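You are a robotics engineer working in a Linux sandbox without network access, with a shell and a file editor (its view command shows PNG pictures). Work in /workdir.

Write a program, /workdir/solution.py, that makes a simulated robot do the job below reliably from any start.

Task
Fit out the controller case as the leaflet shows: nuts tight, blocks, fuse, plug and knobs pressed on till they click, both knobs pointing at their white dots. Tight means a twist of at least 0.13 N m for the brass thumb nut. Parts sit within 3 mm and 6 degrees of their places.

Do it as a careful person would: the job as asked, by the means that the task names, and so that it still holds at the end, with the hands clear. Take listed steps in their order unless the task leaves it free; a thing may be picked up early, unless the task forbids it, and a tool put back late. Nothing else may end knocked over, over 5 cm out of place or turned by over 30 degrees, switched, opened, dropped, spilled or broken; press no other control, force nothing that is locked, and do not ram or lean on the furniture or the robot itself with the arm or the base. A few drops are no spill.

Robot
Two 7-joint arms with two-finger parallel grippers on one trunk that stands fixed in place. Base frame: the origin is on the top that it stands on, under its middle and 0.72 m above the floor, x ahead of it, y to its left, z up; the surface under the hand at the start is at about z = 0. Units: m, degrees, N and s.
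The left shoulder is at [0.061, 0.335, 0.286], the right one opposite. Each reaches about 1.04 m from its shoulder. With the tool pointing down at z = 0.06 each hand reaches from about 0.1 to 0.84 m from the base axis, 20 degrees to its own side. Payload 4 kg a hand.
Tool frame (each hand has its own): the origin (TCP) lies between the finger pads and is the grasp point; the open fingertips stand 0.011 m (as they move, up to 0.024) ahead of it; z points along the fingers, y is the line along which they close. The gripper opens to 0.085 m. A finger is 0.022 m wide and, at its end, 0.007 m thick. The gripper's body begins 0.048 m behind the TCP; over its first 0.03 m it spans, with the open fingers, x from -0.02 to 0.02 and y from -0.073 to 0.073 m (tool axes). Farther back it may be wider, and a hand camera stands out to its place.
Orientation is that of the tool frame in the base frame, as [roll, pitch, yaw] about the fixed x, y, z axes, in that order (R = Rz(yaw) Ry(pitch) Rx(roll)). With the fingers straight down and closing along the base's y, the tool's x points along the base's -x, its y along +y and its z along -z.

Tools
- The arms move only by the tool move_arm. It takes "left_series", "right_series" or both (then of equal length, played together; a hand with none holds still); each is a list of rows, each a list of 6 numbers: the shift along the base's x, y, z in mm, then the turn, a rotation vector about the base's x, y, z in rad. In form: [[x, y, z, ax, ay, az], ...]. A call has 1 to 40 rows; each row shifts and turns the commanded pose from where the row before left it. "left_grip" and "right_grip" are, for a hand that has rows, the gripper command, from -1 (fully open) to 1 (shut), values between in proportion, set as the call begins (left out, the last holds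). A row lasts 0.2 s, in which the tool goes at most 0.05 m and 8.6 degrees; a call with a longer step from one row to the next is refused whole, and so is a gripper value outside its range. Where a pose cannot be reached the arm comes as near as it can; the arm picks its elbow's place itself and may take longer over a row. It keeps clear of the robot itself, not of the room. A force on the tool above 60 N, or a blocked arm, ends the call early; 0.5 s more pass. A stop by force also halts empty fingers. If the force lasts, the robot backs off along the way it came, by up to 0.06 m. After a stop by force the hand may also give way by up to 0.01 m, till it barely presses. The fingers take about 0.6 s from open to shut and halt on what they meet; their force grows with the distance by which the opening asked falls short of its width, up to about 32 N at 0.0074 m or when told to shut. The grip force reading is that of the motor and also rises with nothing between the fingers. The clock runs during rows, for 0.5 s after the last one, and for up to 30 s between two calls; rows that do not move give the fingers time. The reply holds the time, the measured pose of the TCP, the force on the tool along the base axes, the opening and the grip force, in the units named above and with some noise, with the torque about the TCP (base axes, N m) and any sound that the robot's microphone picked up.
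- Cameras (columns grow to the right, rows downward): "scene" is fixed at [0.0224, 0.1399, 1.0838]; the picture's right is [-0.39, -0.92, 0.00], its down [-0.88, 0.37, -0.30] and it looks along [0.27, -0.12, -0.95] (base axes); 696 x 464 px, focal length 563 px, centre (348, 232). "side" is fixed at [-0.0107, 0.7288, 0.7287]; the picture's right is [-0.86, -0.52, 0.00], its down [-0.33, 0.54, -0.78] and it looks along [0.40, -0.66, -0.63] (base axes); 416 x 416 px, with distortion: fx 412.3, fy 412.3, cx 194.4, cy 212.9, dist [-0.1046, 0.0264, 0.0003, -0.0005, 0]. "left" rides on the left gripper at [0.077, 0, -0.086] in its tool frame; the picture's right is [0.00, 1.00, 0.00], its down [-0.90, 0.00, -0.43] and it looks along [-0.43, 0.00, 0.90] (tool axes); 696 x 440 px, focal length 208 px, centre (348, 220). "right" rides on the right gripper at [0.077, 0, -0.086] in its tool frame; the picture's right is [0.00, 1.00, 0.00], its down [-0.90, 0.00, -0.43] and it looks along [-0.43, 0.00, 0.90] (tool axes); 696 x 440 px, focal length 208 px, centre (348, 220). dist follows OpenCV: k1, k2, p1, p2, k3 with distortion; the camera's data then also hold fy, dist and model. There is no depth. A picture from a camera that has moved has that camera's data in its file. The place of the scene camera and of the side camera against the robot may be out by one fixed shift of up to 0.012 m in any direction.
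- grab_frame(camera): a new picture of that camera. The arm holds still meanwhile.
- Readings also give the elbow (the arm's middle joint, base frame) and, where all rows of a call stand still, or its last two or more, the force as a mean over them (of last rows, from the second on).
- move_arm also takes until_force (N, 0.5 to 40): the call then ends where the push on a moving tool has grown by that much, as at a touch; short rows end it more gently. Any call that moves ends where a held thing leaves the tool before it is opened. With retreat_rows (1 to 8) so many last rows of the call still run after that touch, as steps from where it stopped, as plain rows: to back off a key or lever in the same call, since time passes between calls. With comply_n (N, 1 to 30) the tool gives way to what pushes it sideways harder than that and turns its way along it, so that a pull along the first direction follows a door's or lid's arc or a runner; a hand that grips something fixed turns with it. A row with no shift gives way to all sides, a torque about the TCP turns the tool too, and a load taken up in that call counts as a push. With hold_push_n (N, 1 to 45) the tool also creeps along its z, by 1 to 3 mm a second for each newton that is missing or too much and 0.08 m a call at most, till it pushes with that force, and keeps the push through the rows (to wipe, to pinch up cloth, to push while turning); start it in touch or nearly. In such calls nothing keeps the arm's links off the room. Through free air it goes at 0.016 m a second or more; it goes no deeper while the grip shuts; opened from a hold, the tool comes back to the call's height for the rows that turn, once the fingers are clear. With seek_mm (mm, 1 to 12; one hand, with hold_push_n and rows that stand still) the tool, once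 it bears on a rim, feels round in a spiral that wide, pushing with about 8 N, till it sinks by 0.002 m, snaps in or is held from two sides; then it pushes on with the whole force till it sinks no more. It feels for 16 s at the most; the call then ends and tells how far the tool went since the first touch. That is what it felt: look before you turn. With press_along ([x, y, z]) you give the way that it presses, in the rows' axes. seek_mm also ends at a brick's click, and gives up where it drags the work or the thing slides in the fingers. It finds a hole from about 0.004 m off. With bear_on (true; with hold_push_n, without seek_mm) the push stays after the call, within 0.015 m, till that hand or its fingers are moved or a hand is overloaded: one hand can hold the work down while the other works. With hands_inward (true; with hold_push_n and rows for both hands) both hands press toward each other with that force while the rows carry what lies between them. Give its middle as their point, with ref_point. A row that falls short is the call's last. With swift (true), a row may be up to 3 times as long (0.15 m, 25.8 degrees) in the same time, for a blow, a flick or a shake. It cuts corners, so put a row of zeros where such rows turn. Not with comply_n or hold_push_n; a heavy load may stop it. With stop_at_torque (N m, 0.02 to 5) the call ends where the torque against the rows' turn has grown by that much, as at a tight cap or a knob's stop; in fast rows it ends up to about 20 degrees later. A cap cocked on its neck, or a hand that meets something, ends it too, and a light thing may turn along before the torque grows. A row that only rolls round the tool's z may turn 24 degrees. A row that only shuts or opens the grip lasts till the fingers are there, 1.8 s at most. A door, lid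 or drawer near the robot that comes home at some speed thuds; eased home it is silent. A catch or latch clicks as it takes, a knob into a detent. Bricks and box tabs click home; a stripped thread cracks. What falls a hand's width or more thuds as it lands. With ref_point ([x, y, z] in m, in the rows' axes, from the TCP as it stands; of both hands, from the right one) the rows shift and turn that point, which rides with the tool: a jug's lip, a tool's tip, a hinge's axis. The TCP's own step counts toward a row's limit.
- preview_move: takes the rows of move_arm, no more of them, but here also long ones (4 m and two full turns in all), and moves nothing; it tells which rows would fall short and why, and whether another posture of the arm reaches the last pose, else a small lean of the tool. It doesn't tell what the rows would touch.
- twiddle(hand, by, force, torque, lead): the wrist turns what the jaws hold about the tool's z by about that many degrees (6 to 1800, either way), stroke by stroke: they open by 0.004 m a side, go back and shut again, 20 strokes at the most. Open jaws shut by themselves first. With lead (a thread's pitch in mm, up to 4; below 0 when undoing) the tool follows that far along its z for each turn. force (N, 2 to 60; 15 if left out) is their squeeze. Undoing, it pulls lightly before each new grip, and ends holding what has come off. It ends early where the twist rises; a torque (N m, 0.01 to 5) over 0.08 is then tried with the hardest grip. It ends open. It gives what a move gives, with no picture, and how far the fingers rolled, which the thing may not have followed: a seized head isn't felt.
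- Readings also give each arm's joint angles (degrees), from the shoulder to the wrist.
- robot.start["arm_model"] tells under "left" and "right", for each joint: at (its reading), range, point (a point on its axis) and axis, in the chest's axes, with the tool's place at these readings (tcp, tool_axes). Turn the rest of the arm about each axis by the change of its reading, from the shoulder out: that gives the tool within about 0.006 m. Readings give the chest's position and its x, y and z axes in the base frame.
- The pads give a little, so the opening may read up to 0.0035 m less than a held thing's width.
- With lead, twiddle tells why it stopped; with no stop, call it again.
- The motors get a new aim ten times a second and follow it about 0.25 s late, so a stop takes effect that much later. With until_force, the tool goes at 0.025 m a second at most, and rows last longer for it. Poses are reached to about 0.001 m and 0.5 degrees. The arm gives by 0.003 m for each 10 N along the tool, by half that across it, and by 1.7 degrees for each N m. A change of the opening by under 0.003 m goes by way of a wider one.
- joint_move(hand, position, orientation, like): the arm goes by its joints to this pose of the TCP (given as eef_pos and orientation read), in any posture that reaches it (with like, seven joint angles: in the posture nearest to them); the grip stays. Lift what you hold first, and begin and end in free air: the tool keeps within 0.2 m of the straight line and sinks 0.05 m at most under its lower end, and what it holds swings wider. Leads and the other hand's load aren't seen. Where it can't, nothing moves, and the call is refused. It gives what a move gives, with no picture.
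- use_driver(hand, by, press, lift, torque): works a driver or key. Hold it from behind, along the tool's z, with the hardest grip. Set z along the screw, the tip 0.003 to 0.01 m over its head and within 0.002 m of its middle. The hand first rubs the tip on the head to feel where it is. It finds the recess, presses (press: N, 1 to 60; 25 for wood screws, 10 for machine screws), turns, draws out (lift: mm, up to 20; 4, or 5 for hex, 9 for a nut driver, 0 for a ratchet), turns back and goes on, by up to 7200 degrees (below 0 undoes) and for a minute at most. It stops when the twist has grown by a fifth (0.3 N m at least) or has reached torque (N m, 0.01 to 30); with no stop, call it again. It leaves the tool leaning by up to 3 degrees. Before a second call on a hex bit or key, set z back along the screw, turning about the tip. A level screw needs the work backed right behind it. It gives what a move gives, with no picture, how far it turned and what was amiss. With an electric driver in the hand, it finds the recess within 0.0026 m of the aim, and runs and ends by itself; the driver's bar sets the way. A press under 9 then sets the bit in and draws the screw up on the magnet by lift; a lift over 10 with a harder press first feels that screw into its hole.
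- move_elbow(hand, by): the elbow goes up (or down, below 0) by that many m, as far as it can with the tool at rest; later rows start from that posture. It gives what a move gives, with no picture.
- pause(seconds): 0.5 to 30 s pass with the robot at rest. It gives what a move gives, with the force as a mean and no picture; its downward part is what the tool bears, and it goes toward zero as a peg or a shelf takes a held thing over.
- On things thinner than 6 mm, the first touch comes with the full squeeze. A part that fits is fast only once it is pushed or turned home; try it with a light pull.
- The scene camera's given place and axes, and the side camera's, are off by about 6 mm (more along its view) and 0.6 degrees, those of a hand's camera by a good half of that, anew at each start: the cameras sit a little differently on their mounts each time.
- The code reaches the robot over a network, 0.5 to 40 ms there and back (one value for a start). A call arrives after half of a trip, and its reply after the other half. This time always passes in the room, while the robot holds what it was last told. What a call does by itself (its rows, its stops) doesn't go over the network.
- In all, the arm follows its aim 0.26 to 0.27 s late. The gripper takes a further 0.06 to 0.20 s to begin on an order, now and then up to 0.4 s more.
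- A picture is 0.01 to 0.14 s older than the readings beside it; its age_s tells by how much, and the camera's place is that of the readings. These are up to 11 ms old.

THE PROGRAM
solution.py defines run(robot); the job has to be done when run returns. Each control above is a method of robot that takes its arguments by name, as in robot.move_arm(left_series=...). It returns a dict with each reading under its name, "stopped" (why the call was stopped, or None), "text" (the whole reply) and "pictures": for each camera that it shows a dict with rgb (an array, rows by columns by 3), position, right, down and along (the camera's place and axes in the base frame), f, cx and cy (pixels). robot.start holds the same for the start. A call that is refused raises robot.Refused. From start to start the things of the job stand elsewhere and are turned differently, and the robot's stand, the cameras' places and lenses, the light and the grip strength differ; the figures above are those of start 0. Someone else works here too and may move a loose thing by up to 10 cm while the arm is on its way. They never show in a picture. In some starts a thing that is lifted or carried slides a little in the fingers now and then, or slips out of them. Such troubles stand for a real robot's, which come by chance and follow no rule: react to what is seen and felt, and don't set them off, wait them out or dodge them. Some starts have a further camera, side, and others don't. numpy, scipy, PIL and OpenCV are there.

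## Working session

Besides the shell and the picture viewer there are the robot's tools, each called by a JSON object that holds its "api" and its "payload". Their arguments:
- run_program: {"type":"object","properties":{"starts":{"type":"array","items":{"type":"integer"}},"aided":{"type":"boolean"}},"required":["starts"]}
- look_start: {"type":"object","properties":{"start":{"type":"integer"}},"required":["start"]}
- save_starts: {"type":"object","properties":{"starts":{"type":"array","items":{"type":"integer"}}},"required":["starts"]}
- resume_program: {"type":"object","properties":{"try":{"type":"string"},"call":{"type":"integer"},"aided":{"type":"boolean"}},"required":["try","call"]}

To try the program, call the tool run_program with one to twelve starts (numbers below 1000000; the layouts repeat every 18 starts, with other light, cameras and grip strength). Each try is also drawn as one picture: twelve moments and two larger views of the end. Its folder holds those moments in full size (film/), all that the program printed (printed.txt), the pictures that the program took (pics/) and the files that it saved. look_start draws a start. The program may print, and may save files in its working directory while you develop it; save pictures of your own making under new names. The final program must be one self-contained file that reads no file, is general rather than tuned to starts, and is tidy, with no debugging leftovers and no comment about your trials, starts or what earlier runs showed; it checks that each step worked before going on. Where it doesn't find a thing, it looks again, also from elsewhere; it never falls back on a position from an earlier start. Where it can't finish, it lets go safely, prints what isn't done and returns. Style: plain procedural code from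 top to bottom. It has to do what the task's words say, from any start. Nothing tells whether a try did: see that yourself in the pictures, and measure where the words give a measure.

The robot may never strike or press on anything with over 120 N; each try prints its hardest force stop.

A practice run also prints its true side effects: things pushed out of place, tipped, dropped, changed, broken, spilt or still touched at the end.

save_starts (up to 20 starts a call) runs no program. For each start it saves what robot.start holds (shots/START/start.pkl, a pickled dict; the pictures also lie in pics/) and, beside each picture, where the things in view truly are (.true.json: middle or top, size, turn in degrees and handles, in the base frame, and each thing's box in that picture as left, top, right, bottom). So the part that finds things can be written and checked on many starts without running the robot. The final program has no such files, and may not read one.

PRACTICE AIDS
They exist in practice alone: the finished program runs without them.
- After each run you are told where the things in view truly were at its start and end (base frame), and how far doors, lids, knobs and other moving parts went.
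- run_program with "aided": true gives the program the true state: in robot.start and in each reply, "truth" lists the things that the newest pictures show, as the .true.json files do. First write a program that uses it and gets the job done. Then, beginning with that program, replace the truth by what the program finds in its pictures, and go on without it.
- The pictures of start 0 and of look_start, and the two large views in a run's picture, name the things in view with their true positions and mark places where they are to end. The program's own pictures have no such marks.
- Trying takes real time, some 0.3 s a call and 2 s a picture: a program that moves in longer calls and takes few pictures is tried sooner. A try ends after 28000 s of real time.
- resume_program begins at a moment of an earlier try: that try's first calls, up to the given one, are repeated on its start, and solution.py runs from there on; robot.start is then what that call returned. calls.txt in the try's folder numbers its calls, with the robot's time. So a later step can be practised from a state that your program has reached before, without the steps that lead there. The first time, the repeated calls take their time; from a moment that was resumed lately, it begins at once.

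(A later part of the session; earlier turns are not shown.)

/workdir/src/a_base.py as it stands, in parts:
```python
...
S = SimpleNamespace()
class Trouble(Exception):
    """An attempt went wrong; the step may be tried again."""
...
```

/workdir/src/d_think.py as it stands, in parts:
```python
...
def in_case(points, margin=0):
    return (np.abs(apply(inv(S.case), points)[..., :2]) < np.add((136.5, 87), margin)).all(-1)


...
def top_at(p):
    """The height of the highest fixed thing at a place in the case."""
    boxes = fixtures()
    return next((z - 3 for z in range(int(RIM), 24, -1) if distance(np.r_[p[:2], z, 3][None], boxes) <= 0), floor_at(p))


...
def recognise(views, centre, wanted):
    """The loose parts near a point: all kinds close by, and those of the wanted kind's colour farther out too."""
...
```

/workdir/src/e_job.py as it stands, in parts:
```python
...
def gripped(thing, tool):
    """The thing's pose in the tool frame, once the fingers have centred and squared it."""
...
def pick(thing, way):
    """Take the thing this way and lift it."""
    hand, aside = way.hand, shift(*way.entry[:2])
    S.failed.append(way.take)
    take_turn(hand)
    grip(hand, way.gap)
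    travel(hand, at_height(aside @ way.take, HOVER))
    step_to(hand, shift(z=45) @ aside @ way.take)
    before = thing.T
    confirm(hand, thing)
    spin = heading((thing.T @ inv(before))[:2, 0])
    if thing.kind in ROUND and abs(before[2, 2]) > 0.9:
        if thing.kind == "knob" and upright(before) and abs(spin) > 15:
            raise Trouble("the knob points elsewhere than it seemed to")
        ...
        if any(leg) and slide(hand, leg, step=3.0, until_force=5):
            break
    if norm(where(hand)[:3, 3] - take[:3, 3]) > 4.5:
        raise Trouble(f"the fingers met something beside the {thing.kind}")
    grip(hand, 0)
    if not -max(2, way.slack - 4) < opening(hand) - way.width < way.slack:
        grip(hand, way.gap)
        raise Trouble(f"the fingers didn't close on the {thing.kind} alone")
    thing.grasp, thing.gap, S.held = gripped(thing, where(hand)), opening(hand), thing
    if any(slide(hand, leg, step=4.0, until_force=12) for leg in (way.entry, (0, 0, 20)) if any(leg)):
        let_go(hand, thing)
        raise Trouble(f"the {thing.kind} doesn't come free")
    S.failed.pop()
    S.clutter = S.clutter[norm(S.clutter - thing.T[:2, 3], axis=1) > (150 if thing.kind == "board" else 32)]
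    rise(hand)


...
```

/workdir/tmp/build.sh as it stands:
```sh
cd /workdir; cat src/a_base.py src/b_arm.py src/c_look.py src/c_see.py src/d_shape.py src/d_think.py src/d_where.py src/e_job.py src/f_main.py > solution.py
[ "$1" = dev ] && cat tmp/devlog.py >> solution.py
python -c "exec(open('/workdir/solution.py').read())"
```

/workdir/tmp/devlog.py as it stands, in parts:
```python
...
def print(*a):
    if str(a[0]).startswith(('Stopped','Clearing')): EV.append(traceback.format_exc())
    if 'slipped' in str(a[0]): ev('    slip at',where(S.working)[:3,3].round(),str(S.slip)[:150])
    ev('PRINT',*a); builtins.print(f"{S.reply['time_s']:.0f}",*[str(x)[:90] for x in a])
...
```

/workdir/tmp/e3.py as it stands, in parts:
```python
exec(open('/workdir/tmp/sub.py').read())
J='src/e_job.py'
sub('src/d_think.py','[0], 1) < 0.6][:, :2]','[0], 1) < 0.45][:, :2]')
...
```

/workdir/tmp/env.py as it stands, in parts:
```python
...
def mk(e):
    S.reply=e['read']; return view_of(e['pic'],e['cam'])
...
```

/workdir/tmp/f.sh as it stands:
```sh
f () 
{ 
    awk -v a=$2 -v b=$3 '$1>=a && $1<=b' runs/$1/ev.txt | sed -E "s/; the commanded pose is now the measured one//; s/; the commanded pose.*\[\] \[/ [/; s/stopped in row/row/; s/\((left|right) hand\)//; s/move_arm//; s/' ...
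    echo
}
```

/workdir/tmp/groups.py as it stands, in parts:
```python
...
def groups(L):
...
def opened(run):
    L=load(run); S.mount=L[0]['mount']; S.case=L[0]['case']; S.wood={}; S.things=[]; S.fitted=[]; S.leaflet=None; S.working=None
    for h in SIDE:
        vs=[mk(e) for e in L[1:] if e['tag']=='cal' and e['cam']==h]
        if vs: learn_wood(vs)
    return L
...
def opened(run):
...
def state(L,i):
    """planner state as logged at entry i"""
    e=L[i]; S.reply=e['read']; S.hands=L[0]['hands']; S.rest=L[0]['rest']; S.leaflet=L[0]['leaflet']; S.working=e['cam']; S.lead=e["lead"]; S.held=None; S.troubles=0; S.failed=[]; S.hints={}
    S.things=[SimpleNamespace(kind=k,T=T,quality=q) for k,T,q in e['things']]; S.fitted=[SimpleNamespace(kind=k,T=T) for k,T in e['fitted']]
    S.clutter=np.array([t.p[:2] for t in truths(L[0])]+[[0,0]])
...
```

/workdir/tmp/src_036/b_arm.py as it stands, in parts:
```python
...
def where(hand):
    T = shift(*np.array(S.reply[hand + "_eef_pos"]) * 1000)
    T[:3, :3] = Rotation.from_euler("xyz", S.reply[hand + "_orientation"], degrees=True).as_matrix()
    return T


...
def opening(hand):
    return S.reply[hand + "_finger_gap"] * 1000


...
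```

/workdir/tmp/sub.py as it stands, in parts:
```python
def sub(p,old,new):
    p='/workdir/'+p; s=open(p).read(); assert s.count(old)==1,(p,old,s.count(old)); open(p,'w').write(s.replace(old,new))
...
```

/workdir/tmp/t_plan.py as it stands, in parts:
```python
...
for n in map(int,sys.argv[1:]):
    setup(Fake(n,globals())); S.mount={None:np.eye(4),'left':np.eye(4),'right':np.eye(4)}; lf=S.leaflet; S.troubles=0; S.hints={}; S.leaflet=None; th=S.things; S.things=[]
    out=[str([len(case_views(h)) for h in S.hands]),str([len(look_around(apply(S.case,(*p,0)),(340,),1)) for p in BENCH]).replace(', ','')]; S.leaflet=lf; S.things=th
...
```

```bash
cd /workdir; export OMP_NUM_THREADS=1 OPENBLAS_NUM_THREADS=1; cat > tmp/e4.py <<'E'
exec(open('/workdir/tmp/sub.py').read())
sub('src/e_job.py','''        raise Trouble(f"the {thing.kind} doesn't come free")
    S.failed.pop()
''','''        S.failed.append(way.take)
        raise Trouble(f"the {thing.kind} doesn't come free")
''')
sub('src/e_job.py','''    thing.grasp, thing.gap, S.held = gripped(thing, where(hand)), opening(hand), thing
''','''    S.failed.pop()
    thing.grasp, thing.gap, S.held = gripped(thing, where(hand)), opening(hand), thing
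''')
E
python tmp/e4.py; sed -i 's/S.troubles=0; S.hints={}/S.troubles=0; S.failed=[]; S.hints={}/' tmp/t_plan.py; grep -n "troubles" tmp/t_plug.py tmp/t_drop.py tmp/t_snag.py | cut -c1-160;  awk '/== fit fuse/{p=1} p' runs/036_start37/ev.txt | cut -c1-200 | sed -n 17,26p
cat > tmp/x6.py <<'E'
exec(open('/workdir/tmp/groups.py').read())
L=opened('036_start37')
for g,kind,t,es in groups(L):
    if kind=='fuse' and g>84:
        state(L,g); vs=[mk(e) for e in es]; p=es[0]['target']
        print(g,p,t.p,t.tilt,in_case(p),top_at(p) if in_case(p) else '',[(x.kind,x.T[:3,3].round(1),round(float(x.quality),2)) for x in recognise(vs,p,'fuse')])
        if g>95: break
E
python tmp/x6.py; (python tmp/t_plan.py 0 1 7 8 9 > tmp/o1.txt &  python tmp/t_plan.py 10 11 13 15 17 > tmp/o2.txt; wait); cat tmp/o1.txt tmp/o2.txt
```

```text
tmp/t_plug.py:4:    setup(Fake(n,globals())); S.mount={None:np.eye(4),'left':np.eye(4),'right':np.eye(4)}; S.troubles=0; S.hints={}; S.lead=np.zeros((0,3))
tmp/t_drop.py:15:        for S.troubles in (1,3,6):
tmp/t_drop.py:17:            if w: s=f"{S.troubles}"; break
1003 confirm #87 right lean 30 fuse[879, -519, 11] y14 t0 q1.61 (err [-0.7, 0.2, 0.0] 2 tilt 0) moved [-1.1, -0.2, 0.0] 
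1008     shut 16.0 [872.4, -520.3, 34.0]
1016     slip at [750.0, -368.0, 95.0] ('joint_move', 'swing', 'step_to', 'bring')
1016 PRINT fuse: the fuse slipped out of the fingers
1026 inspect fuse [755.0, -363.0, 10.0] #88+3 -> None | others: []
1026 inspect fuse [1032.0, -235.0, 9.0] #91+0 -> None | others: []
1026 inspect fuse [948.0, -145.0, 9.0] #91+0 -> None | others: []
1051 survey 7 leaflet [831.0, -285.0]
1063 inspect fuse [420.0, -124.0, 9.0] #98+3 -> None | others: []
1073 inspect fuse [300.0, -241.0, 9.0] #101+3 -> None | others: []
cal 036_start37 [ 696.45 -420.65] 45.02
88 [ 754.88 -362.62   10.  ] [ 754. -364.   52.] 7 True 40 [('fuse', array([ 753.3, -364.2,   51. ]), 1.22)]
98 [ 420.45 -123.65    9.  ] [ 754. -364.   52.] 7 False  []
0 [6, 6] [11111] PARK r0 b90 r196 aside12 1 | bo:r0/0 nu:r0/0 nu:l0/0 nu:r0/0 bl:r0/0 [r15 334,191,1.0] bl:r0/0 bl:r0/0 fu:l15/15 kn:r0/0 kn:l0/0 pl:r0/0g10 12
1 [6] [11111] PARK r0 b35 r245 aside52 1 | bo:r15/15 nu:r0/0 nu:r0/0 [r30 596,-265,1.0] nu:r0/0 bl:r0/0g12 bl:r0/0 bl:r0/0 [r45 865,-562,1.0] fu:r30/30 [r0 611,-251,1.0] kn:r15/15 [r45 611,-251,1.0] kn!2:r0/0 pl:r0/0g10 16
7 [6, 6] [11111] PARK r0 b45 r219 aside38 0 | bo:r15/15 nu:r0/0 nu:r0/0 [r15 374,191,1.0] nu:r0/0 bl:r30/30g12 bl:r0/0 bl:r0/0g7 fu:r0/0 kn:l0/0 kn:l15/15 [l45 399,242,1.0] pl:r0/0g10 20
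8 [6, 6] [11011] PARK r0 b85 r171 aside101 1 | bo:l0/0 nu:r0/0 nu:r0/0 nu:r0/0 bl:r0/0 bl:r0/0 bl:r0/0 fu:r30/30 kn:r0/0 kn:l0/0 [r0 191,232,1.0] pl:r0/0g10 12
9 [4, 6] [11111] PARK r15 b30 r196 aside58 1 | bo:r0/0 nu:r0/0 nu:r0/0 nu:r0/0 bl:r0/0 bl:r15/15 bl:l15/15 [r45 314,-469,1.0] fu:r0/0 kn:r0/0 kn:r0/0 [r15 449,-152,1.0] pl:r0/0g10 12
10 [6, 6] [11111] PARK r0 b95 r201 aside57 1 | bo:r15/15 nu:r0/0 nu:r0/0 [r45 244,191,1.0] nu:r0/0 bl:r0/0 bl:r0/0 bl:r0/0 fu:l15/15 kn:l0/0 kn:l0/0 [r0 444,169,1.0] pl:r0/0g10 15
11 [6, 6] [11011] PARK r15 b35 r181 aside72 1 | bo:l0/0 nu:r0/0 nu:r0/0 [r45 394,211,1.0] nu:r0/0 bl:r0/0 bl:r0/0 bl:r0/0 fu:l0/0 kn:r0/0 kn:r0/0 pl:r15/15g10 16
13 [6, 6] [11111] PARK r0 b90 r220 aside41 1 | bo:r0/0 nu:r0/0 nu:l0/0 nu:r0/0 bl:r15/15 bl:r0/0 bl:r0/0 fu:l0/0 kn:r0/0 kn:l0/0 pl:r0/0g10 11
15 [6, 6] [11111] PARK r0 b75 r264 aside6 1 | bo:r15/15 nu:r0/0 nu:r0/0 nu:r0/0 [r15 384,-59,1.0] bl:l0/0 bl:l0/0 bl:r0/0 fu:r0/0 kn:r0/0 kn:r0/0 pl:r0/0g10 13
17 [6, 6] [11111] PARK r0 b75 r210 aside58 1 | bo:r0/0 nu:r0/0 nu:r0/0 nu:r0/0 bl:l0/0 bl:l0/0 bl:r0/0 fu:r15/15 kn:r0/0g7 kn:r0/0 [r0 453,-77,1.0] pl:r0/0g10 13
```

```bash
cd /workdir; sh tmp/build.sh dev; cp -r src tmp/src_037; python -c "import ast;ast.parse(open('solution.py').read())"; tail -qn1 runs/036_*/printed.txt
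```

```text
wall 1725 MB 354
wall 1884 MB 309
wall 1760 MB 347
wall 1837 MB 349
wall 1831 MB 331
wall 1948 MB 347
wall 1961 MB 344
wall 351 MB 336
```

{"api": "run_program", "payload": {"starts": [54,55,61,62,64,67,68,71], "aided": true}}

```text
start 54: the program ran to its end; ended at 1017 s after 643 calls; force stops 0; side effects: none; picture: runs/037_start54/film.png
truly, at the start (base frame, m): circuit board middle [0.431, -0.301, 0.018], turned -85.0 degrees; brass thumb nut middle [0.282, 0.323, 0.008], turned -88.0 degrees; brass thumb nut middle [0.379, 0.336, 0.008], turned 110.0 degrees; brass thumb nut middle [0.326, 0.183, 0.008], turned 108.0 degrees; four-way terminal block middle [0.216, 0.226, 0.011], turned -41.0 degrees; three-way terminal block middle [0.381, 0.137, 0.011], turned -152.0 degrees; four-way terminal block middle [0.265, 0.173, 0.011], turned -29.0 degrees; pointer knob middle [0.431, 0.144, 0.01], turned -65.0 degrees; pointer knob middle [0.433, 0.318, 0.01], turned -153.0 degrees; cube fuse middle [0.064, -0.058, 0.011], turned 6.0 degrees; switch plug middle [0.393, 0.214, 0.009], turned 40.0 degrees; orange switch lead middle [0.335, 0.132, 0.03]; folded orange t-shirt middle [0.398, 0.548, 0.029], turned -89.0 degrees; controller leaflet middle [0.679, 0.01, 0.133], turned -90.0 degrees; folded orange t-shirt middle [0.405, 0.551, 0.009], turned -91.0 degrees
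truly, at the end (base frame, m): circuit board middle [0.405, 0.011, 0.049], turned -90.0 degrees; brass thumb nut middle [0.365, -0.035, 0.041], turned -138.0 degrees; brass thumb nut middle [0.365, 0.01, 0.041], turned 38.0 degrees; brass thumb nut middle [0.365, 0.055, 0.041], turned 65.0 degrees; four-way terminal block middle [0.324, 0.063, 0.044], turned -90.0 degrees; three-way terminal block middle [0.324, 0.011, 0.044], turned -90.0 degrees; four-way terminal block middle [0.324, -0.041, 0.044], turned -90.0 degrees; pointer knob middle [0.477, -0.039, 0.051], turned -89.0 degrees; pointer knob middle [0.427, -0.039, 0.051], turned -89.0 degrees; cube fuse middle [0.477, 0.011, 0.044], turned 90.0 degrees; switch plug middle [0.471, 0.059, 0.042], turned -90.0 degrees; folded orange t-shirt middle [0.398, 0.548, 0.029], turned -89.0 degrees; folded orange t-shirt middle [0.405, 0.551, 0.009], turned -91.0 degrees
truly, parts that move: second ball valve lever turns from 90 (shut) to 0 (open) degrees: -0 at the start, -0 to -0 on the way, -0 at the end
1012 The case is fitted out.
wall 1450 MB 378

start 55: the program ran to its end; ended at 1862 s after 1149 calls; force stops 0; side effects: none; picture: runs/037_start55/film.png
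truly, at the start (base frame, m): circuit board middle [0.689, -0.728, 0.018], turned -62.0 degrees; brass thumb nut middle [0.518, -0.362, 0.008], turned 97.0 degrees; brass thumb nut middle [0.565, -0.203, 0.008], turned 137.0 degrees; brass thumb nut middle [0.576, -0.134, 0.008], turned -148.0 degrees; four-way terminal block middle [0.477, -0.402, 0.011], turned -63.0 degrees; three-way terminal block middle [0.464, -0.313, 0.011], turned -94.0 degrees; four-way terminal block middle [0.658, -0.276, 0.011], turned -60.0 degrees; pointer knob middle [0.711, -0.222, 0.01], turned -172.0 degrees; pointer knob middle [0.58, -0.06, 0.01], turned -47.0 degrees; cube fuse middle [0.941, -0.615, 0.011], turned -125.0 degrees; switch plug middle [0.663, -0.211, 0.009], turned -17.0 degrees; orange switch lead middle [0.607, -0.344, 0.045]; folded orange t-shirt middle [0.319, -0.038, 0.029], turned -44.0 degrees; folded orange t-shirt middle [0.321, -0.031, 0.009], turned -46.0 degrees
truly, at the end (base frame, m): circuit board middle [0.704, -0.414, 0.049], turned -45.0 degrees; brass thumb nut middle [0.643, -0.41, 0.041], turned 69.0 degrees; brass thumb nut middle [0.707, -0.474, 0.041], turned 92.0 degrees; brass thumb nut middle [0.675, -0.442, 0.041], turned 161.0 degrees; four-way terminal block middle [0.684, -0.508, 0.044], turned 135.0 degrees; three-way terminal block middle [0.647, -0.471, 0.044], turned -45.0 degrees; four-way terminal block middle [0.61, -0.434, 0.044], turned -45.0 degrees; pointer knob middle [0.79, -0.398, 0.051], turned -46.0 degrees; pointer knob middle [0.757, -0.292, 0.007], turned -110.0 degrees; cube fuse middle [0.755, -0.363, 0.045], turned -44.0 degrees; switch plug middle [0.597, -0.204, 0.011], turned -1.0 degrees; orange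 switch lead middle [0.581, -0.344, 0.036]; folded orange t-shirt middle [0.319, -0.038, 0.029], turned -44.0 degrees; folded orange t-shirt middle [0.321, -0.031, 0.009], turned -46.0 degrees
truly, parts that move: second ball valve lever turns from 90 (shut) to 0 (open) degrees: -0 at the start, -0 to -0 on the way, -0 at the end
1014 knob: no free way for the right arm
1019 knob: the knob slipped out of the fingers
1135 knob: the knob slipped out of the fingers
1407 knob: no hand can take the knob where it lies
1857 Stopped because no knob is to be seen. Not fitted: knob, plug.
wall 2403 MB 324

start 61: the program ran to its end; ended at 1442 s after 926 calls; force stops 0; side effects: none; picture: runs/037_start61/film.png
truly, at the start (base frame, m): circuit board middle [0.226, -0.376, 0.018], turned -11.0 degrees; brass thumb nut middle [0.311, 0.347, 0.008], turned -123.0 degrees; brass thumb nut middle [0.35, 0.303, 0.008], turned 74.0 degrees; brass thumb nut middle [0.344, 0.189, 0.008], turned -148.0 degrees; four-way terminal block middle [0.249, 0.152, 0.011], turned 8.0 degrees; three-way terminal block middle [0.268, 0.232, 0.011], turned -46.0 degrees; four-way terminal block middle [0.429, 0.138, 0.011], turned 139.0 degrees; pointer knob middle [0.546, 0.226, 0.01], turned 26.0 degrees; pointer knob middle [0.608, 0.248, 0.01], turned -159.0 degrees; cube fuse middle [0.44, -0.251, 0.011], turned 132.0 degrees; switch plug middle [0.456, 0.183, 0.007], turned 9.0 degrees; folded orange t-shirt middle [0.398, 0.548, 0.029], turned -89.0 degrees; orange switch lead middle [0.354, 0.149, 0.042]; folded orange t-shirt middle [0.405, 0.551, 0.009], turned -91.0 degrees; controller leaflet middle [0.677, -0.007, 0.133], turned -88.0 degrees
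truly, at the end (base frame, m): circuit board middle [0.405, 0.011, 0.049], turned -90.0 degrees; brass thumb nut middle [0.365, 0.055, 0.041], turned -107.0 degrees; brass thumb nut middle [0.365, 0.01, 0.041], turned 120.0 degrees; brass thumb nut middle [0.365, -0.035, 0.041], turned 155.0 degrees; four-way terminal block middle [0.324, -0.042, 0.044], turned -90.0 degrees; three-way terminal block middle [0.324, 0.01, 0.044], turned -90.0 degrees; four-way terminal block middle [0.323, 0.062, 0.044], turned -90.0 degrees; pointer knob middle [0.477, -0.039, 0.051], turned -89.0 degrees; pointer knob middle [0.427, -0.039, 0.051], turned -91.0 degrees; cube fuse middle [0.477, 0.011, 0.045], turned 90.0 degrees; switch plug middle [0.47, 0.059, 0.042], turned -88.0 degrees; folded orange t-shirt middle [0.398, 0.548, 0.029], turned -89.0 degrees; folded orange t-shirt middle [0.405, 0.551, 0.009], turned -91.0 degrees
1380 plug: the fingers didn't close on the plug alone
1437 The case is fitted out.
wall 2089 MB 383

start 62: the program ran to its end; ended at 1166 s after 715 calls; force stops 0; side effects: none; picture: runs/037_start62/film.png
truly, at the start (base frame, m): circuit board middle [0.291, -0.234, 0.018], turned -141.0 degrees; brass thumb nut middle [0.076, 0.187, 0.008], turned 179.0 degrees; brass thumb nut middle [0.388, 0.255, 0.008], turned -34.0 degrees; brass thumb nut middle [0.422, 0.184, 0.008], turned 94.0 degrees; four-way terminal block middle [0.079, 0.105, 0.011], turned 135.0 degrees; three-way terminal block middle [0.343, 0.212, 0.011], turned -105.0 degrees; four-way terminal block middle [0.297, 0.22, 0.011], turned -174.0 degrees; pointer knob middle [0.356, 0.144, 0.01], turned 175.0 degrees; pointer knob middle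 [0.452, 0.308, 0.01], turned -159.0 degrees; cube fuse middle [0.149, -0.403, 0.011], turned 177.0 degrees; switch plug middle [0.016, 0.111, 0.012], turned -159.0 degrees; controller leaflet middle [0.575, -0.006, 0.133], turned -92.0 degrees; folded orange t-shirt middle [0.298, 0.548, 0.029], turned -89.0 degrees; folded orange t-shirt middle [0.305, 0.551, 0.009], turned -91.0 degrees; orange switch lead middle [0.12, 0.122, 0.043]
truly, at the end (base frame, m): circuit board middle [0.305, 0.01, 0.049], turned -90.0 degrees; brass thumb nut middle [0.265, 0.055, 0.041], turned 125.0 degrees; brass thumb nut middle [0.265, -0.035, 0.041], turned -5.0 degrees; brass thumb nut middle [0.265, 0.01, 0.041], turned 170.0 degrees; four-way terminal block middle [0.224, 0.062, 0.044], turned 90.0 degrees; three-way terminal block middle [0.224, 0.01, 0.044], turned -90.0 degrees; four-way terminal block middle [0.224, -0.042, 0.044], turned 90.0 degrees; pointer knob middle [0.377, -0.04, 0.051], turned -88.0 degrees; pointer knob middle [0.327, -0.04, 0.051], turned -88.0 degrees; cube fuse middle [0.377, 0.01, 0.045], turned -90.0 degrees; switch plug middle [0.371, 0.058, 0.042], turned -89.0 degrees; folded orange t-shirt middle [0.298, 0.548, 0.029], turned -89.0 degrees; folded orange t-shirt middle [0.305, 0.551, 0.009], turned -91.0 degrees
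112 board: the board isn't where it was
1160 The case is fitted out.
wall 1746 MB 359

start 64: the program ran to its end; ended at 1201 s after 751 calls; force stops 0; side effects: none; picture: runs/037_start64/film.png
truly, at the start (base frame, m): circuit board middle [0.337, -0.292, 0.018], turned 55.0 degrees; brass thumb nut middle [0.118, 0.279, 0.008], turned 115.0 degrees; brass thumb nut middle [0.338, 0.197, 0.008], turned 112.0 degrees; brass thumb nut middle [0.243, 0.308, 0.008], turned -161.0 degrees; four-way terminal block middle [0.146, 0.131, 0.011], turned -135.0 degrees; three-way terminal block middle [0.287, 0.137, 0.011], turned -81.0 degrees; four-way terminal block middle [0.376, 0.21, 0.011], turned -96.0 degrees; pointer knob middle [0.452, 0.272, 0.01], turned -121.0 degrees; pointer knob middle [0.366, 0.329, 0.01], turned 42.0 degrees; cube fuse middle [0.028, -0.203, 0.011], turned -138.0 degrees; switch plug middle [0.43, 0.152, 0.009], turned -115.0 degrees; folded orange t-shirt middle [0.348, 0.548, 0.029], turned -89.0 degrees; folded orange t-shirt middle [0.355, 0.551, 0.009], turned -91.0 degrees; controller leaflet middle [0.592, -0.025, 0.133], turned -92.0 degrees; orange switch lead middle [0.304, 0.137, 0.034]
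truly, at the end (base frame, m): circuit board middle [0.355, 0.01, 0.049], turned -90.0 degrees; brass thumb nut middle [0.315, 0.055, 0.041], turned -64.0 degrees; brass thumb nut middle [0.315, -0.035, 0.041], turned 106.0 degrees; brass thumb nut middle [0.315, 0.01, 0.041], turned 169.0 degrees; four-way terminal block middle [0.274, 0.062, 0.044], turned -90.0 degrees; three-way terminal block middle [0.274, 0.01, 0.044], turned -90.0 degrees; four-way terminal block middle [0.274, -0.042, 0.044], turned -90.0 degrees; pointer knob middle [0.427, -0.039, 0.051], turned -89.0 degrees; pointer knob middle [0.377, -0.04, 0.051], turned -89.0 degrees; cube fuse middle [0.427, 0.011, 0.044], turned -90.0 degrees; switch plug middle [0.421, 0.059, 0.042], turned -88.0 degrees; folded orange t-shirt middle [0.348, 0.548, 0.029], turned -89.0 degrees; folded orange t-shirt middle [0.355, 0.551, 0.009], turned -91.0 degrees
truly, parts that move: ball valve lever turns from 90 (shut) to 0 (open) degrees: -0 at the start, -0 to -0 on the way, -0 at the end
1197 The case is fitted out.
wall 1692 MB 376

start 67: the program ran to its end; ended at 1042 s after 649 calls; force stops 0; side effects: none; picture: runs/037_start67/film.png
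truly, at the start (base frame, m): circuit board middle [0.382, -0.286, 0.018], turned 16.0 degrees; brass thumb nut middle [0.221, 0.25, 0.008], turned 106.0 degrees; brass thumb nut middle [0.318, 0.194, 0.008], turned 116.0 degrees; brass thumb nut middle [0.49, 0.276, 0.008], turned -81.0 degrees; four-way terminal block middle [0.339, 0.13, 0.011], turned 103.0 degrees; three-way terminal block middle [0.228, 0.211, 0.011], turned -17.0 degrees; four-way terminal block middle [0.43, 0.257, 0.011], turned -59.0 degrees; pointer knob middle [0.502, 0.235, 0.01], turned -112.0 degrees; pointer knob middle [0.388, 0.222, 0.01], turned 160.0 degrees; cube fuse middle [0.075, -0.192, 0.011], turned 23.0 degrees; switch plug middle [0.496, 0.178, 0.009], turned -172.0 degrees; orange switch lead middle [0.381, 0.136, 0.044]; controller leaflet middle [0.679, 0.01, 0.133], turned -90.0 degrees; folded orange t-shirt middle [0.399, 0.548, 0.029], turned -89.0 degrees; folded orange t-shirt middle [0.406, 0.551, 0.009], turned -91.0 degrees
truly, at the end (base frame, m): circuit board middle [0.405, 0.01, 0.049], turned -90.0 degrees; brass thumb nut middle [0.365, 0.055, 0.041], turned 101.0 degrees; brass thumb nut middle [0.365, -0.035, 0.041], turned 68.0 degrees; brass thumb nut middle [0.365, 0.01, 0.041], turned -145.0 degrees; four-way terminal block middle [0.324, -0.042, 0.044], turned 90.0 degrees; three-way terminal block middle [0.324, 0.01, 0.044], turned -90.0 degrees; four-way terminal block middle [0.324, 0.062, 0.044], turned -90.0 degrees; pointer knob middle [0.477, -0.04, 0.051], turned -87.0 degrees; pointer knob middle [0.427, -0.04, 0.051], turned -89.0 degrees; cube fuse middle [0.477, 0.01, 0.045], turned 91.0 degrees; switch plug middle [0.47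, 0.058, 0.043], turned -91.0 degrees; folded orange t-shirt middle [0.399, 0.548, 0.029], turned -89.0 degrees; folded orange t-shirt middle [0.406, 0.551, 0.009], turned -91.0 degrees
truly, parts that move: second ball valve lever turns from 90 (shut) to 0 (open) degrees: -0 at the start, -0 to -0 on the way, -0 at the end; ball valve lever turns from 90 (shut) to 0 (open) degrees: -0 at the start, -0 to -0 on the way, -0 at the end
1035 The case is fitted out.
wall 1559 MB 361

start 68: the program ran to its end; ended at 1130 s after 728 calls; force stops 0; side effects: none; picture: runs/037_start68/film.png
truly, at the start (base frame, m): circuit board middle [0.353, -0.23, 0.018], turned 99.0 degrees; brass thumb nut middle [0.19, 0.324, 0.008], turned -27.0 degrees; brass thumb nut middle [0.294, 0.346, 0.008], turned 168.0 degrees; brass thumb nut middle [0.396, 0.307, 0.008], turned 15.0 degrees; four-way terminal block middle [0.132, 0.219, 0.011], turned 30.0 degrees; three-way terminal block middle [0.323, 0.238, 0.011], turned -154.0 degrees; four-way terminal block middle [0.501, 0.179, 0.011], turned -149.0 degrees; pointer knob middle [0.406, 0.207, 0.01], turned -9.0 degrees; pointer knob middle [0.372, 0.265, 0.01], turned -140.0 degrees; cube fuse middle [0.141, -0.269, 0.011], turned -103.0 degrees; switch plug middle [0.454, 0.137, 0.009], turned -97.0 degrees; folded orange t-shirt middle [0.398, 0.548, 0.029], turned -89.0 degrees; folded orange t-shirt middle [0.405, 0.551, 0.009], turned -91.0 degrees; orange switch lead middle [0.334, 0.128, 0.03]; controller leaflet middle [0.66, 0.059, 0.133], turned -88.0 degrees
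truly, at the end (base frame, m): circuit board middle [0.405, 0.01, 0.049], turned -90.0 degrees; brass thumb nut middle [0.365, 0.055, 0.041], turned 5.0 degrees; brass thumb nut middle [0.365, -0.035, 0.041], turned 165.0 degrees; brass thumb nut middle [0.365, 0.01, 0.041], turned -18.0 degrees; four-way terminal block middle [0.324, 0.063, 0.044], turned -90.0 degrees; three-way terminal block middle [0.324, 0.011, 0.044], turned -90.0 degrees; four-way terminal block middle [0.324, -0.041, 0.044], turned -90.0 degrees; pointer knob middle [0.477, -0.04, 0.051], turned -89.0 degrees; pointer knob middle [0.427, -0.04, 0.051], turned -89.0 degrees; cube fuse middle [0.477, 0.01, 0.046], turned 90.0 degrees; switch plug middle [0.471, 0.058, 0.042], turned -91.0 degrees; folded orange t-shirt middle [0.398, 0.548, 0.029], turned -89.0 degrees; folded orange t-shirt middle [0.405, 0.551, 0.009], turned -91.0 degrees
1123 The case is fitted out.
wall 1686 MB 381

start 71: the program ran to its end; ended at 1103 s after 659 calls; force stops 0; side effects: none; picture: runs/037_start71/film.png
truly, at the start (base frame, m): circuit board middle [0.195, -0.571, 0.018], turned -130.0 degrees; brass thumb nut middle [0.222, 0.069, 0.008], turned 41.0 degrees; brass thumb nut middle [0.341, 0.089, 0.008], turned 29.0 degrees; brass thumb nut middle [0.489, 0.029, 0.008], turned -14.0 degrees; four-way terminal block middle [0.165, -0.097, 0.011], turned -88.0 degrees; three-way terminal block middle [0.408, 0.004, 0.011], turned -77.0 degrees; four-way terminal block middle [0.338, 0.018, 0.011], turned -114.0 degrees; pointer knob middle [0.475, -0.107, 0.01], turned 74.0 degrees; pointer knob middle [0.43, -0.056, 0.01], turned 146.0 degrees; cube fuse middle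 [0.249, -0.397, 0.011], turned -121.0 degrees; switch plug middle [0.439, -0.095, 0.009], turned -84.0 degrees; controller leaflet middle [0.61, -0.243, 0.133], turned -90.0 degrees; orange switch lead middle [0.309, -0.128, 0.03]
truly, at the end (base frame, m): circuit board middle [0.355, -0.24, 0.049], turned -90.0 degrees; brass thumb nut middle [0.315, -0.195, 0.041], turned -25.0 degrees; brass thumb nut middle [0.315, -0.285, 0.041], turned -52.0 degrees; brass thumb nut middle [0.315, -0.24, 0.041], turned 26.0 degrees; four-way terminal block middle [0.274, -0.188, 0.044], turned -90.0 degrees; three-way terminal block middle [0.274, -0.24, 0.044], turned -90.0 degrees; four-way terminal block middle [0.274, -0.292, 0.044], turned 90.0 degrees; pointer knob middle [0.377, -0.29, 0.051], turned -92.0 degrees; pointer knob middle [0.427, -0.29, 0.051], turned -90.0 degrees; cube fuse middle [0.427, -0.24, 0.044], turned -89.0 degrees; switch plug middle [0.421, -0.192, 0.042], turned -89.0 degrees; folded orange t-shirt middle [0.348, 0.298, 0.029], turned -89.0 degrees; folded orange t-shirt middle [0.356, 0.301, 0.009], turned -91.0 degrees
874 fuse: the fuse didn't click home
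1098 The case is fitted out.
wall 1605 MB 380
```

```bash
cd /workdir; source tmp/f.sh; f 037_start55 985 1560 | cut -c1-165
```

```text
991 inspect knob [580.0, -60.0, 10.0] #94+3 -> knob[580, -60, 10] y48 t0 q1.37 (err [-0.2, 0.0, -0.5] 5 tilt 0) | others: []
991 pick knob right lean 15 cost 50 w15 g35 across 180 [2.6, 0.0, 24.7] e [0.0, 0.0, 0.0]
1006 pointing knob[580, -59, 10] y42 t0 q0.96 (err [0.2, 0.9, -0.5] -1 tilt 0)
1006 confirm #97 right lean 15 knob[580, -60, 10] y46 t0 q1.43 (err [-0.1, 0.3, -0.5] 3 tilt 0) moved [0.0, 0.2, 0.0] final err [0.2, 0.9, -0.5] -1 tilt 0)
1011 shut 15.1 [579.9, -63.3, 34.0]
1014 PRINT knob: no free way for the right arm
1019 slip at [652.0, -211.0, 50.0] (joint_move, swing, step_to, bring)
1019 PRINT knob: the knob slipped out of the fingers
1030 height_seen #100 inf knob[755, -434, 51] y45 t0 q0.31 (err [-35.4, -35.6, -0.2] 1 tilt 0) off [-0.2, 0.0, -0.0]
1042 inspect knob [655.0, -208.0, 10.0] #101+3 -> None | others: []
1058 inspect knob [680.0, -117.0, 10.0] #104+3 -> knob[680, -117, 10] y178 t180 q1.33 (err [0.8, -0.0, -0.5] 61 tilt 180) | others: []
1058 plan inf
1058 staging knob (3197, right, 0, [654.0, -208.0, 9.0], -1.0, -2)
1058 pick knob right lean 0 cost 3197 w15 g22 across 75 [-6.0, 0.0, 17.0] e [0.0, 0.0, 0.0]
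1075 confirm #107 right lean 0 knob[680, -118, 10] y-178 t180 q1.33 (err [0.7, -0.7, -0.5] 65 tilt 180) moved [-0.1, -0.6, 0.0] final err [0.7, -0.7, -0.5] 65 tilt 1
1079 shut 15.0 [674.0, -115.5, 27.4]
1087 {until_force: 3} -> row 8 : the force on the tool changed [] [649.0, -206.8, 27.3] F [-0.6, -1.2, 0.4] gap 15.0
1101 inspect knob [655.0, -209.0, 9.0] #108+3 -> knob[654, -208, 10] y-4 t180 q1.34 (err [0.1, -0.3, -0.5] -118 tilt 180) | others: []
1101 plan inf
1101 staging knob (1787, right, 45, [527.0, -307.0, 10.0], -0.0, -135)
1101 pick knob right lean 45 cost 1787 w15 g35 across 90 [0.8, 0.0, 24.3] e [0.0, 0.0, 0.0]
1123 confirm #111 right lean 45 knob[655, -208, 10] y-2 t180 q1.49 (err [1.3, -0.4, -0.5] -116 tilt 180) moved [1.2, -0.1, 0.0] final err [1.3, -0.4, -0.5] -116 tilt
1128 shut 13.9 [638.5, -208.6, 27.0]
1131 REFUSED [22.0, 33.0, 5.0, 119.0, 144.0, 18.0, 20.0] [17.0, 62.0, 0.0, 52.0, 21.0, 106.0, -154.0]
1131 REFUSED [22.0, 33.0, 5.0, 119.0, 144.0, 18.0, 20.0] [20.0, 45.0, 3.0, 85.0, 83.0, 64.0, -67.0]
1131 REFUSED [22.0, 33.0, 5.0, 119.0, 144.0, 18.0, 20.0] [20.0, 40.0, 3.0, 85.0, 83.0, 66.0, -67.0]
1131 REFUSED [22.0, 33.0, 5.0, 119.0, 144.0, 18.0, 20.0] [20.0, 28.0, 3.0, 85.0, 83.0, 72.0, -67.0]
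1135 slip at [672.0, -220.0, 330.0] (joint_move, swing, <genexpr>, travel)
1135 PRINT knob: the knob slipped out of the fingers
1151 inspect knob [694.0, -220.0, 10.0] #112+3 -> None | others: []
1170 inspect knob [525.0, -874.0, 9.0] #115+3 -> None | others: []
1183 inspect knob [432.0, -133.0, 9.0] #118+3 -> None | others: []
1197 inspect knob [576.0, -556.0, 9.0] #121+3 -> None | others: []
1209 inspect knob [576.0, -436.0, 30.0] #124+3 -> None | others: []
1237 survey 7 leaflet [832.0, -285.0]
1249 inspect knob [447.0, -112.0, 9.0] #134+3 -> None | others: []
1249 inspect knob [732.0, -523.0, 9.0] #137+0 -> None | others: []
1266 inspect knob [582.0, -481.0, 30.0] #137+3 -> None | others: []
1278 inspect knob [645.0, -544.0, 30.0] #140+3 -> None | others: []
1292 inspect knob [738.0, -289.0, 30.0] #143+3 -> None | others: []
1305 inspect knob [678.0, -334.0, 43.0] #146+3 -> None | others: []
1320 inspect knob [825.0, -376.0, 30.0] #149+3 -> None | others: []
1347 survey 7 leaflet [832.0, -285.0]
1360 inspect knob [540.0, -892.0, 9.0] #159+2 -> None | others: []
1375 inspect knob [501.0, -853.0, 9.0] #161+3 -> None | others: []
1387 inspect knob [453.0, -805.0, 9.0] #164+3 -> None | others: []
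1398 inspect knob [594.0, -571.0, 9.0] #167+3 -> None | others: []
1407 inspect knob [708.0, -550.0, 9.0] #170+2 -> knob[708, -546, 8] y136 t90 q0.66 (err [-82.2, -148.5, -43.5] 92 tilt 0) | others: []
1407 plan inf
1407 staging knob None
1407 staging knob None
1407 PRINT knob: no hand can take the knob where it lies
1417 inspect knob [708.0, -546.0, 8.0] #172+3 -> None | others: []
1430 inspect knob [561.0, -544.0, 9.0] #175+3 -> None | others: []
1443 inspect knob [432.0, -127.0, 9.0] #178+3 -> None | others: []
1468 survey 6 leaflet [832.0, -285.0]
1488 inspect knob [423.0, -775.0, 9.0] #187+3 -> None | others: []
1501 inspect knob [471.0, -823.0, 9.0] #190+3 -> None | others: []
1512 inspect knob [633.0, -373.0, 43.0] #193+3 -> None | others: []
1524 inspect knob [786.0, -478.0, 9.0] #196+2 -> None | others: []
1546 inspect knob [540.0, -892.0, 9.0] #198+3 -> None | others: []
```

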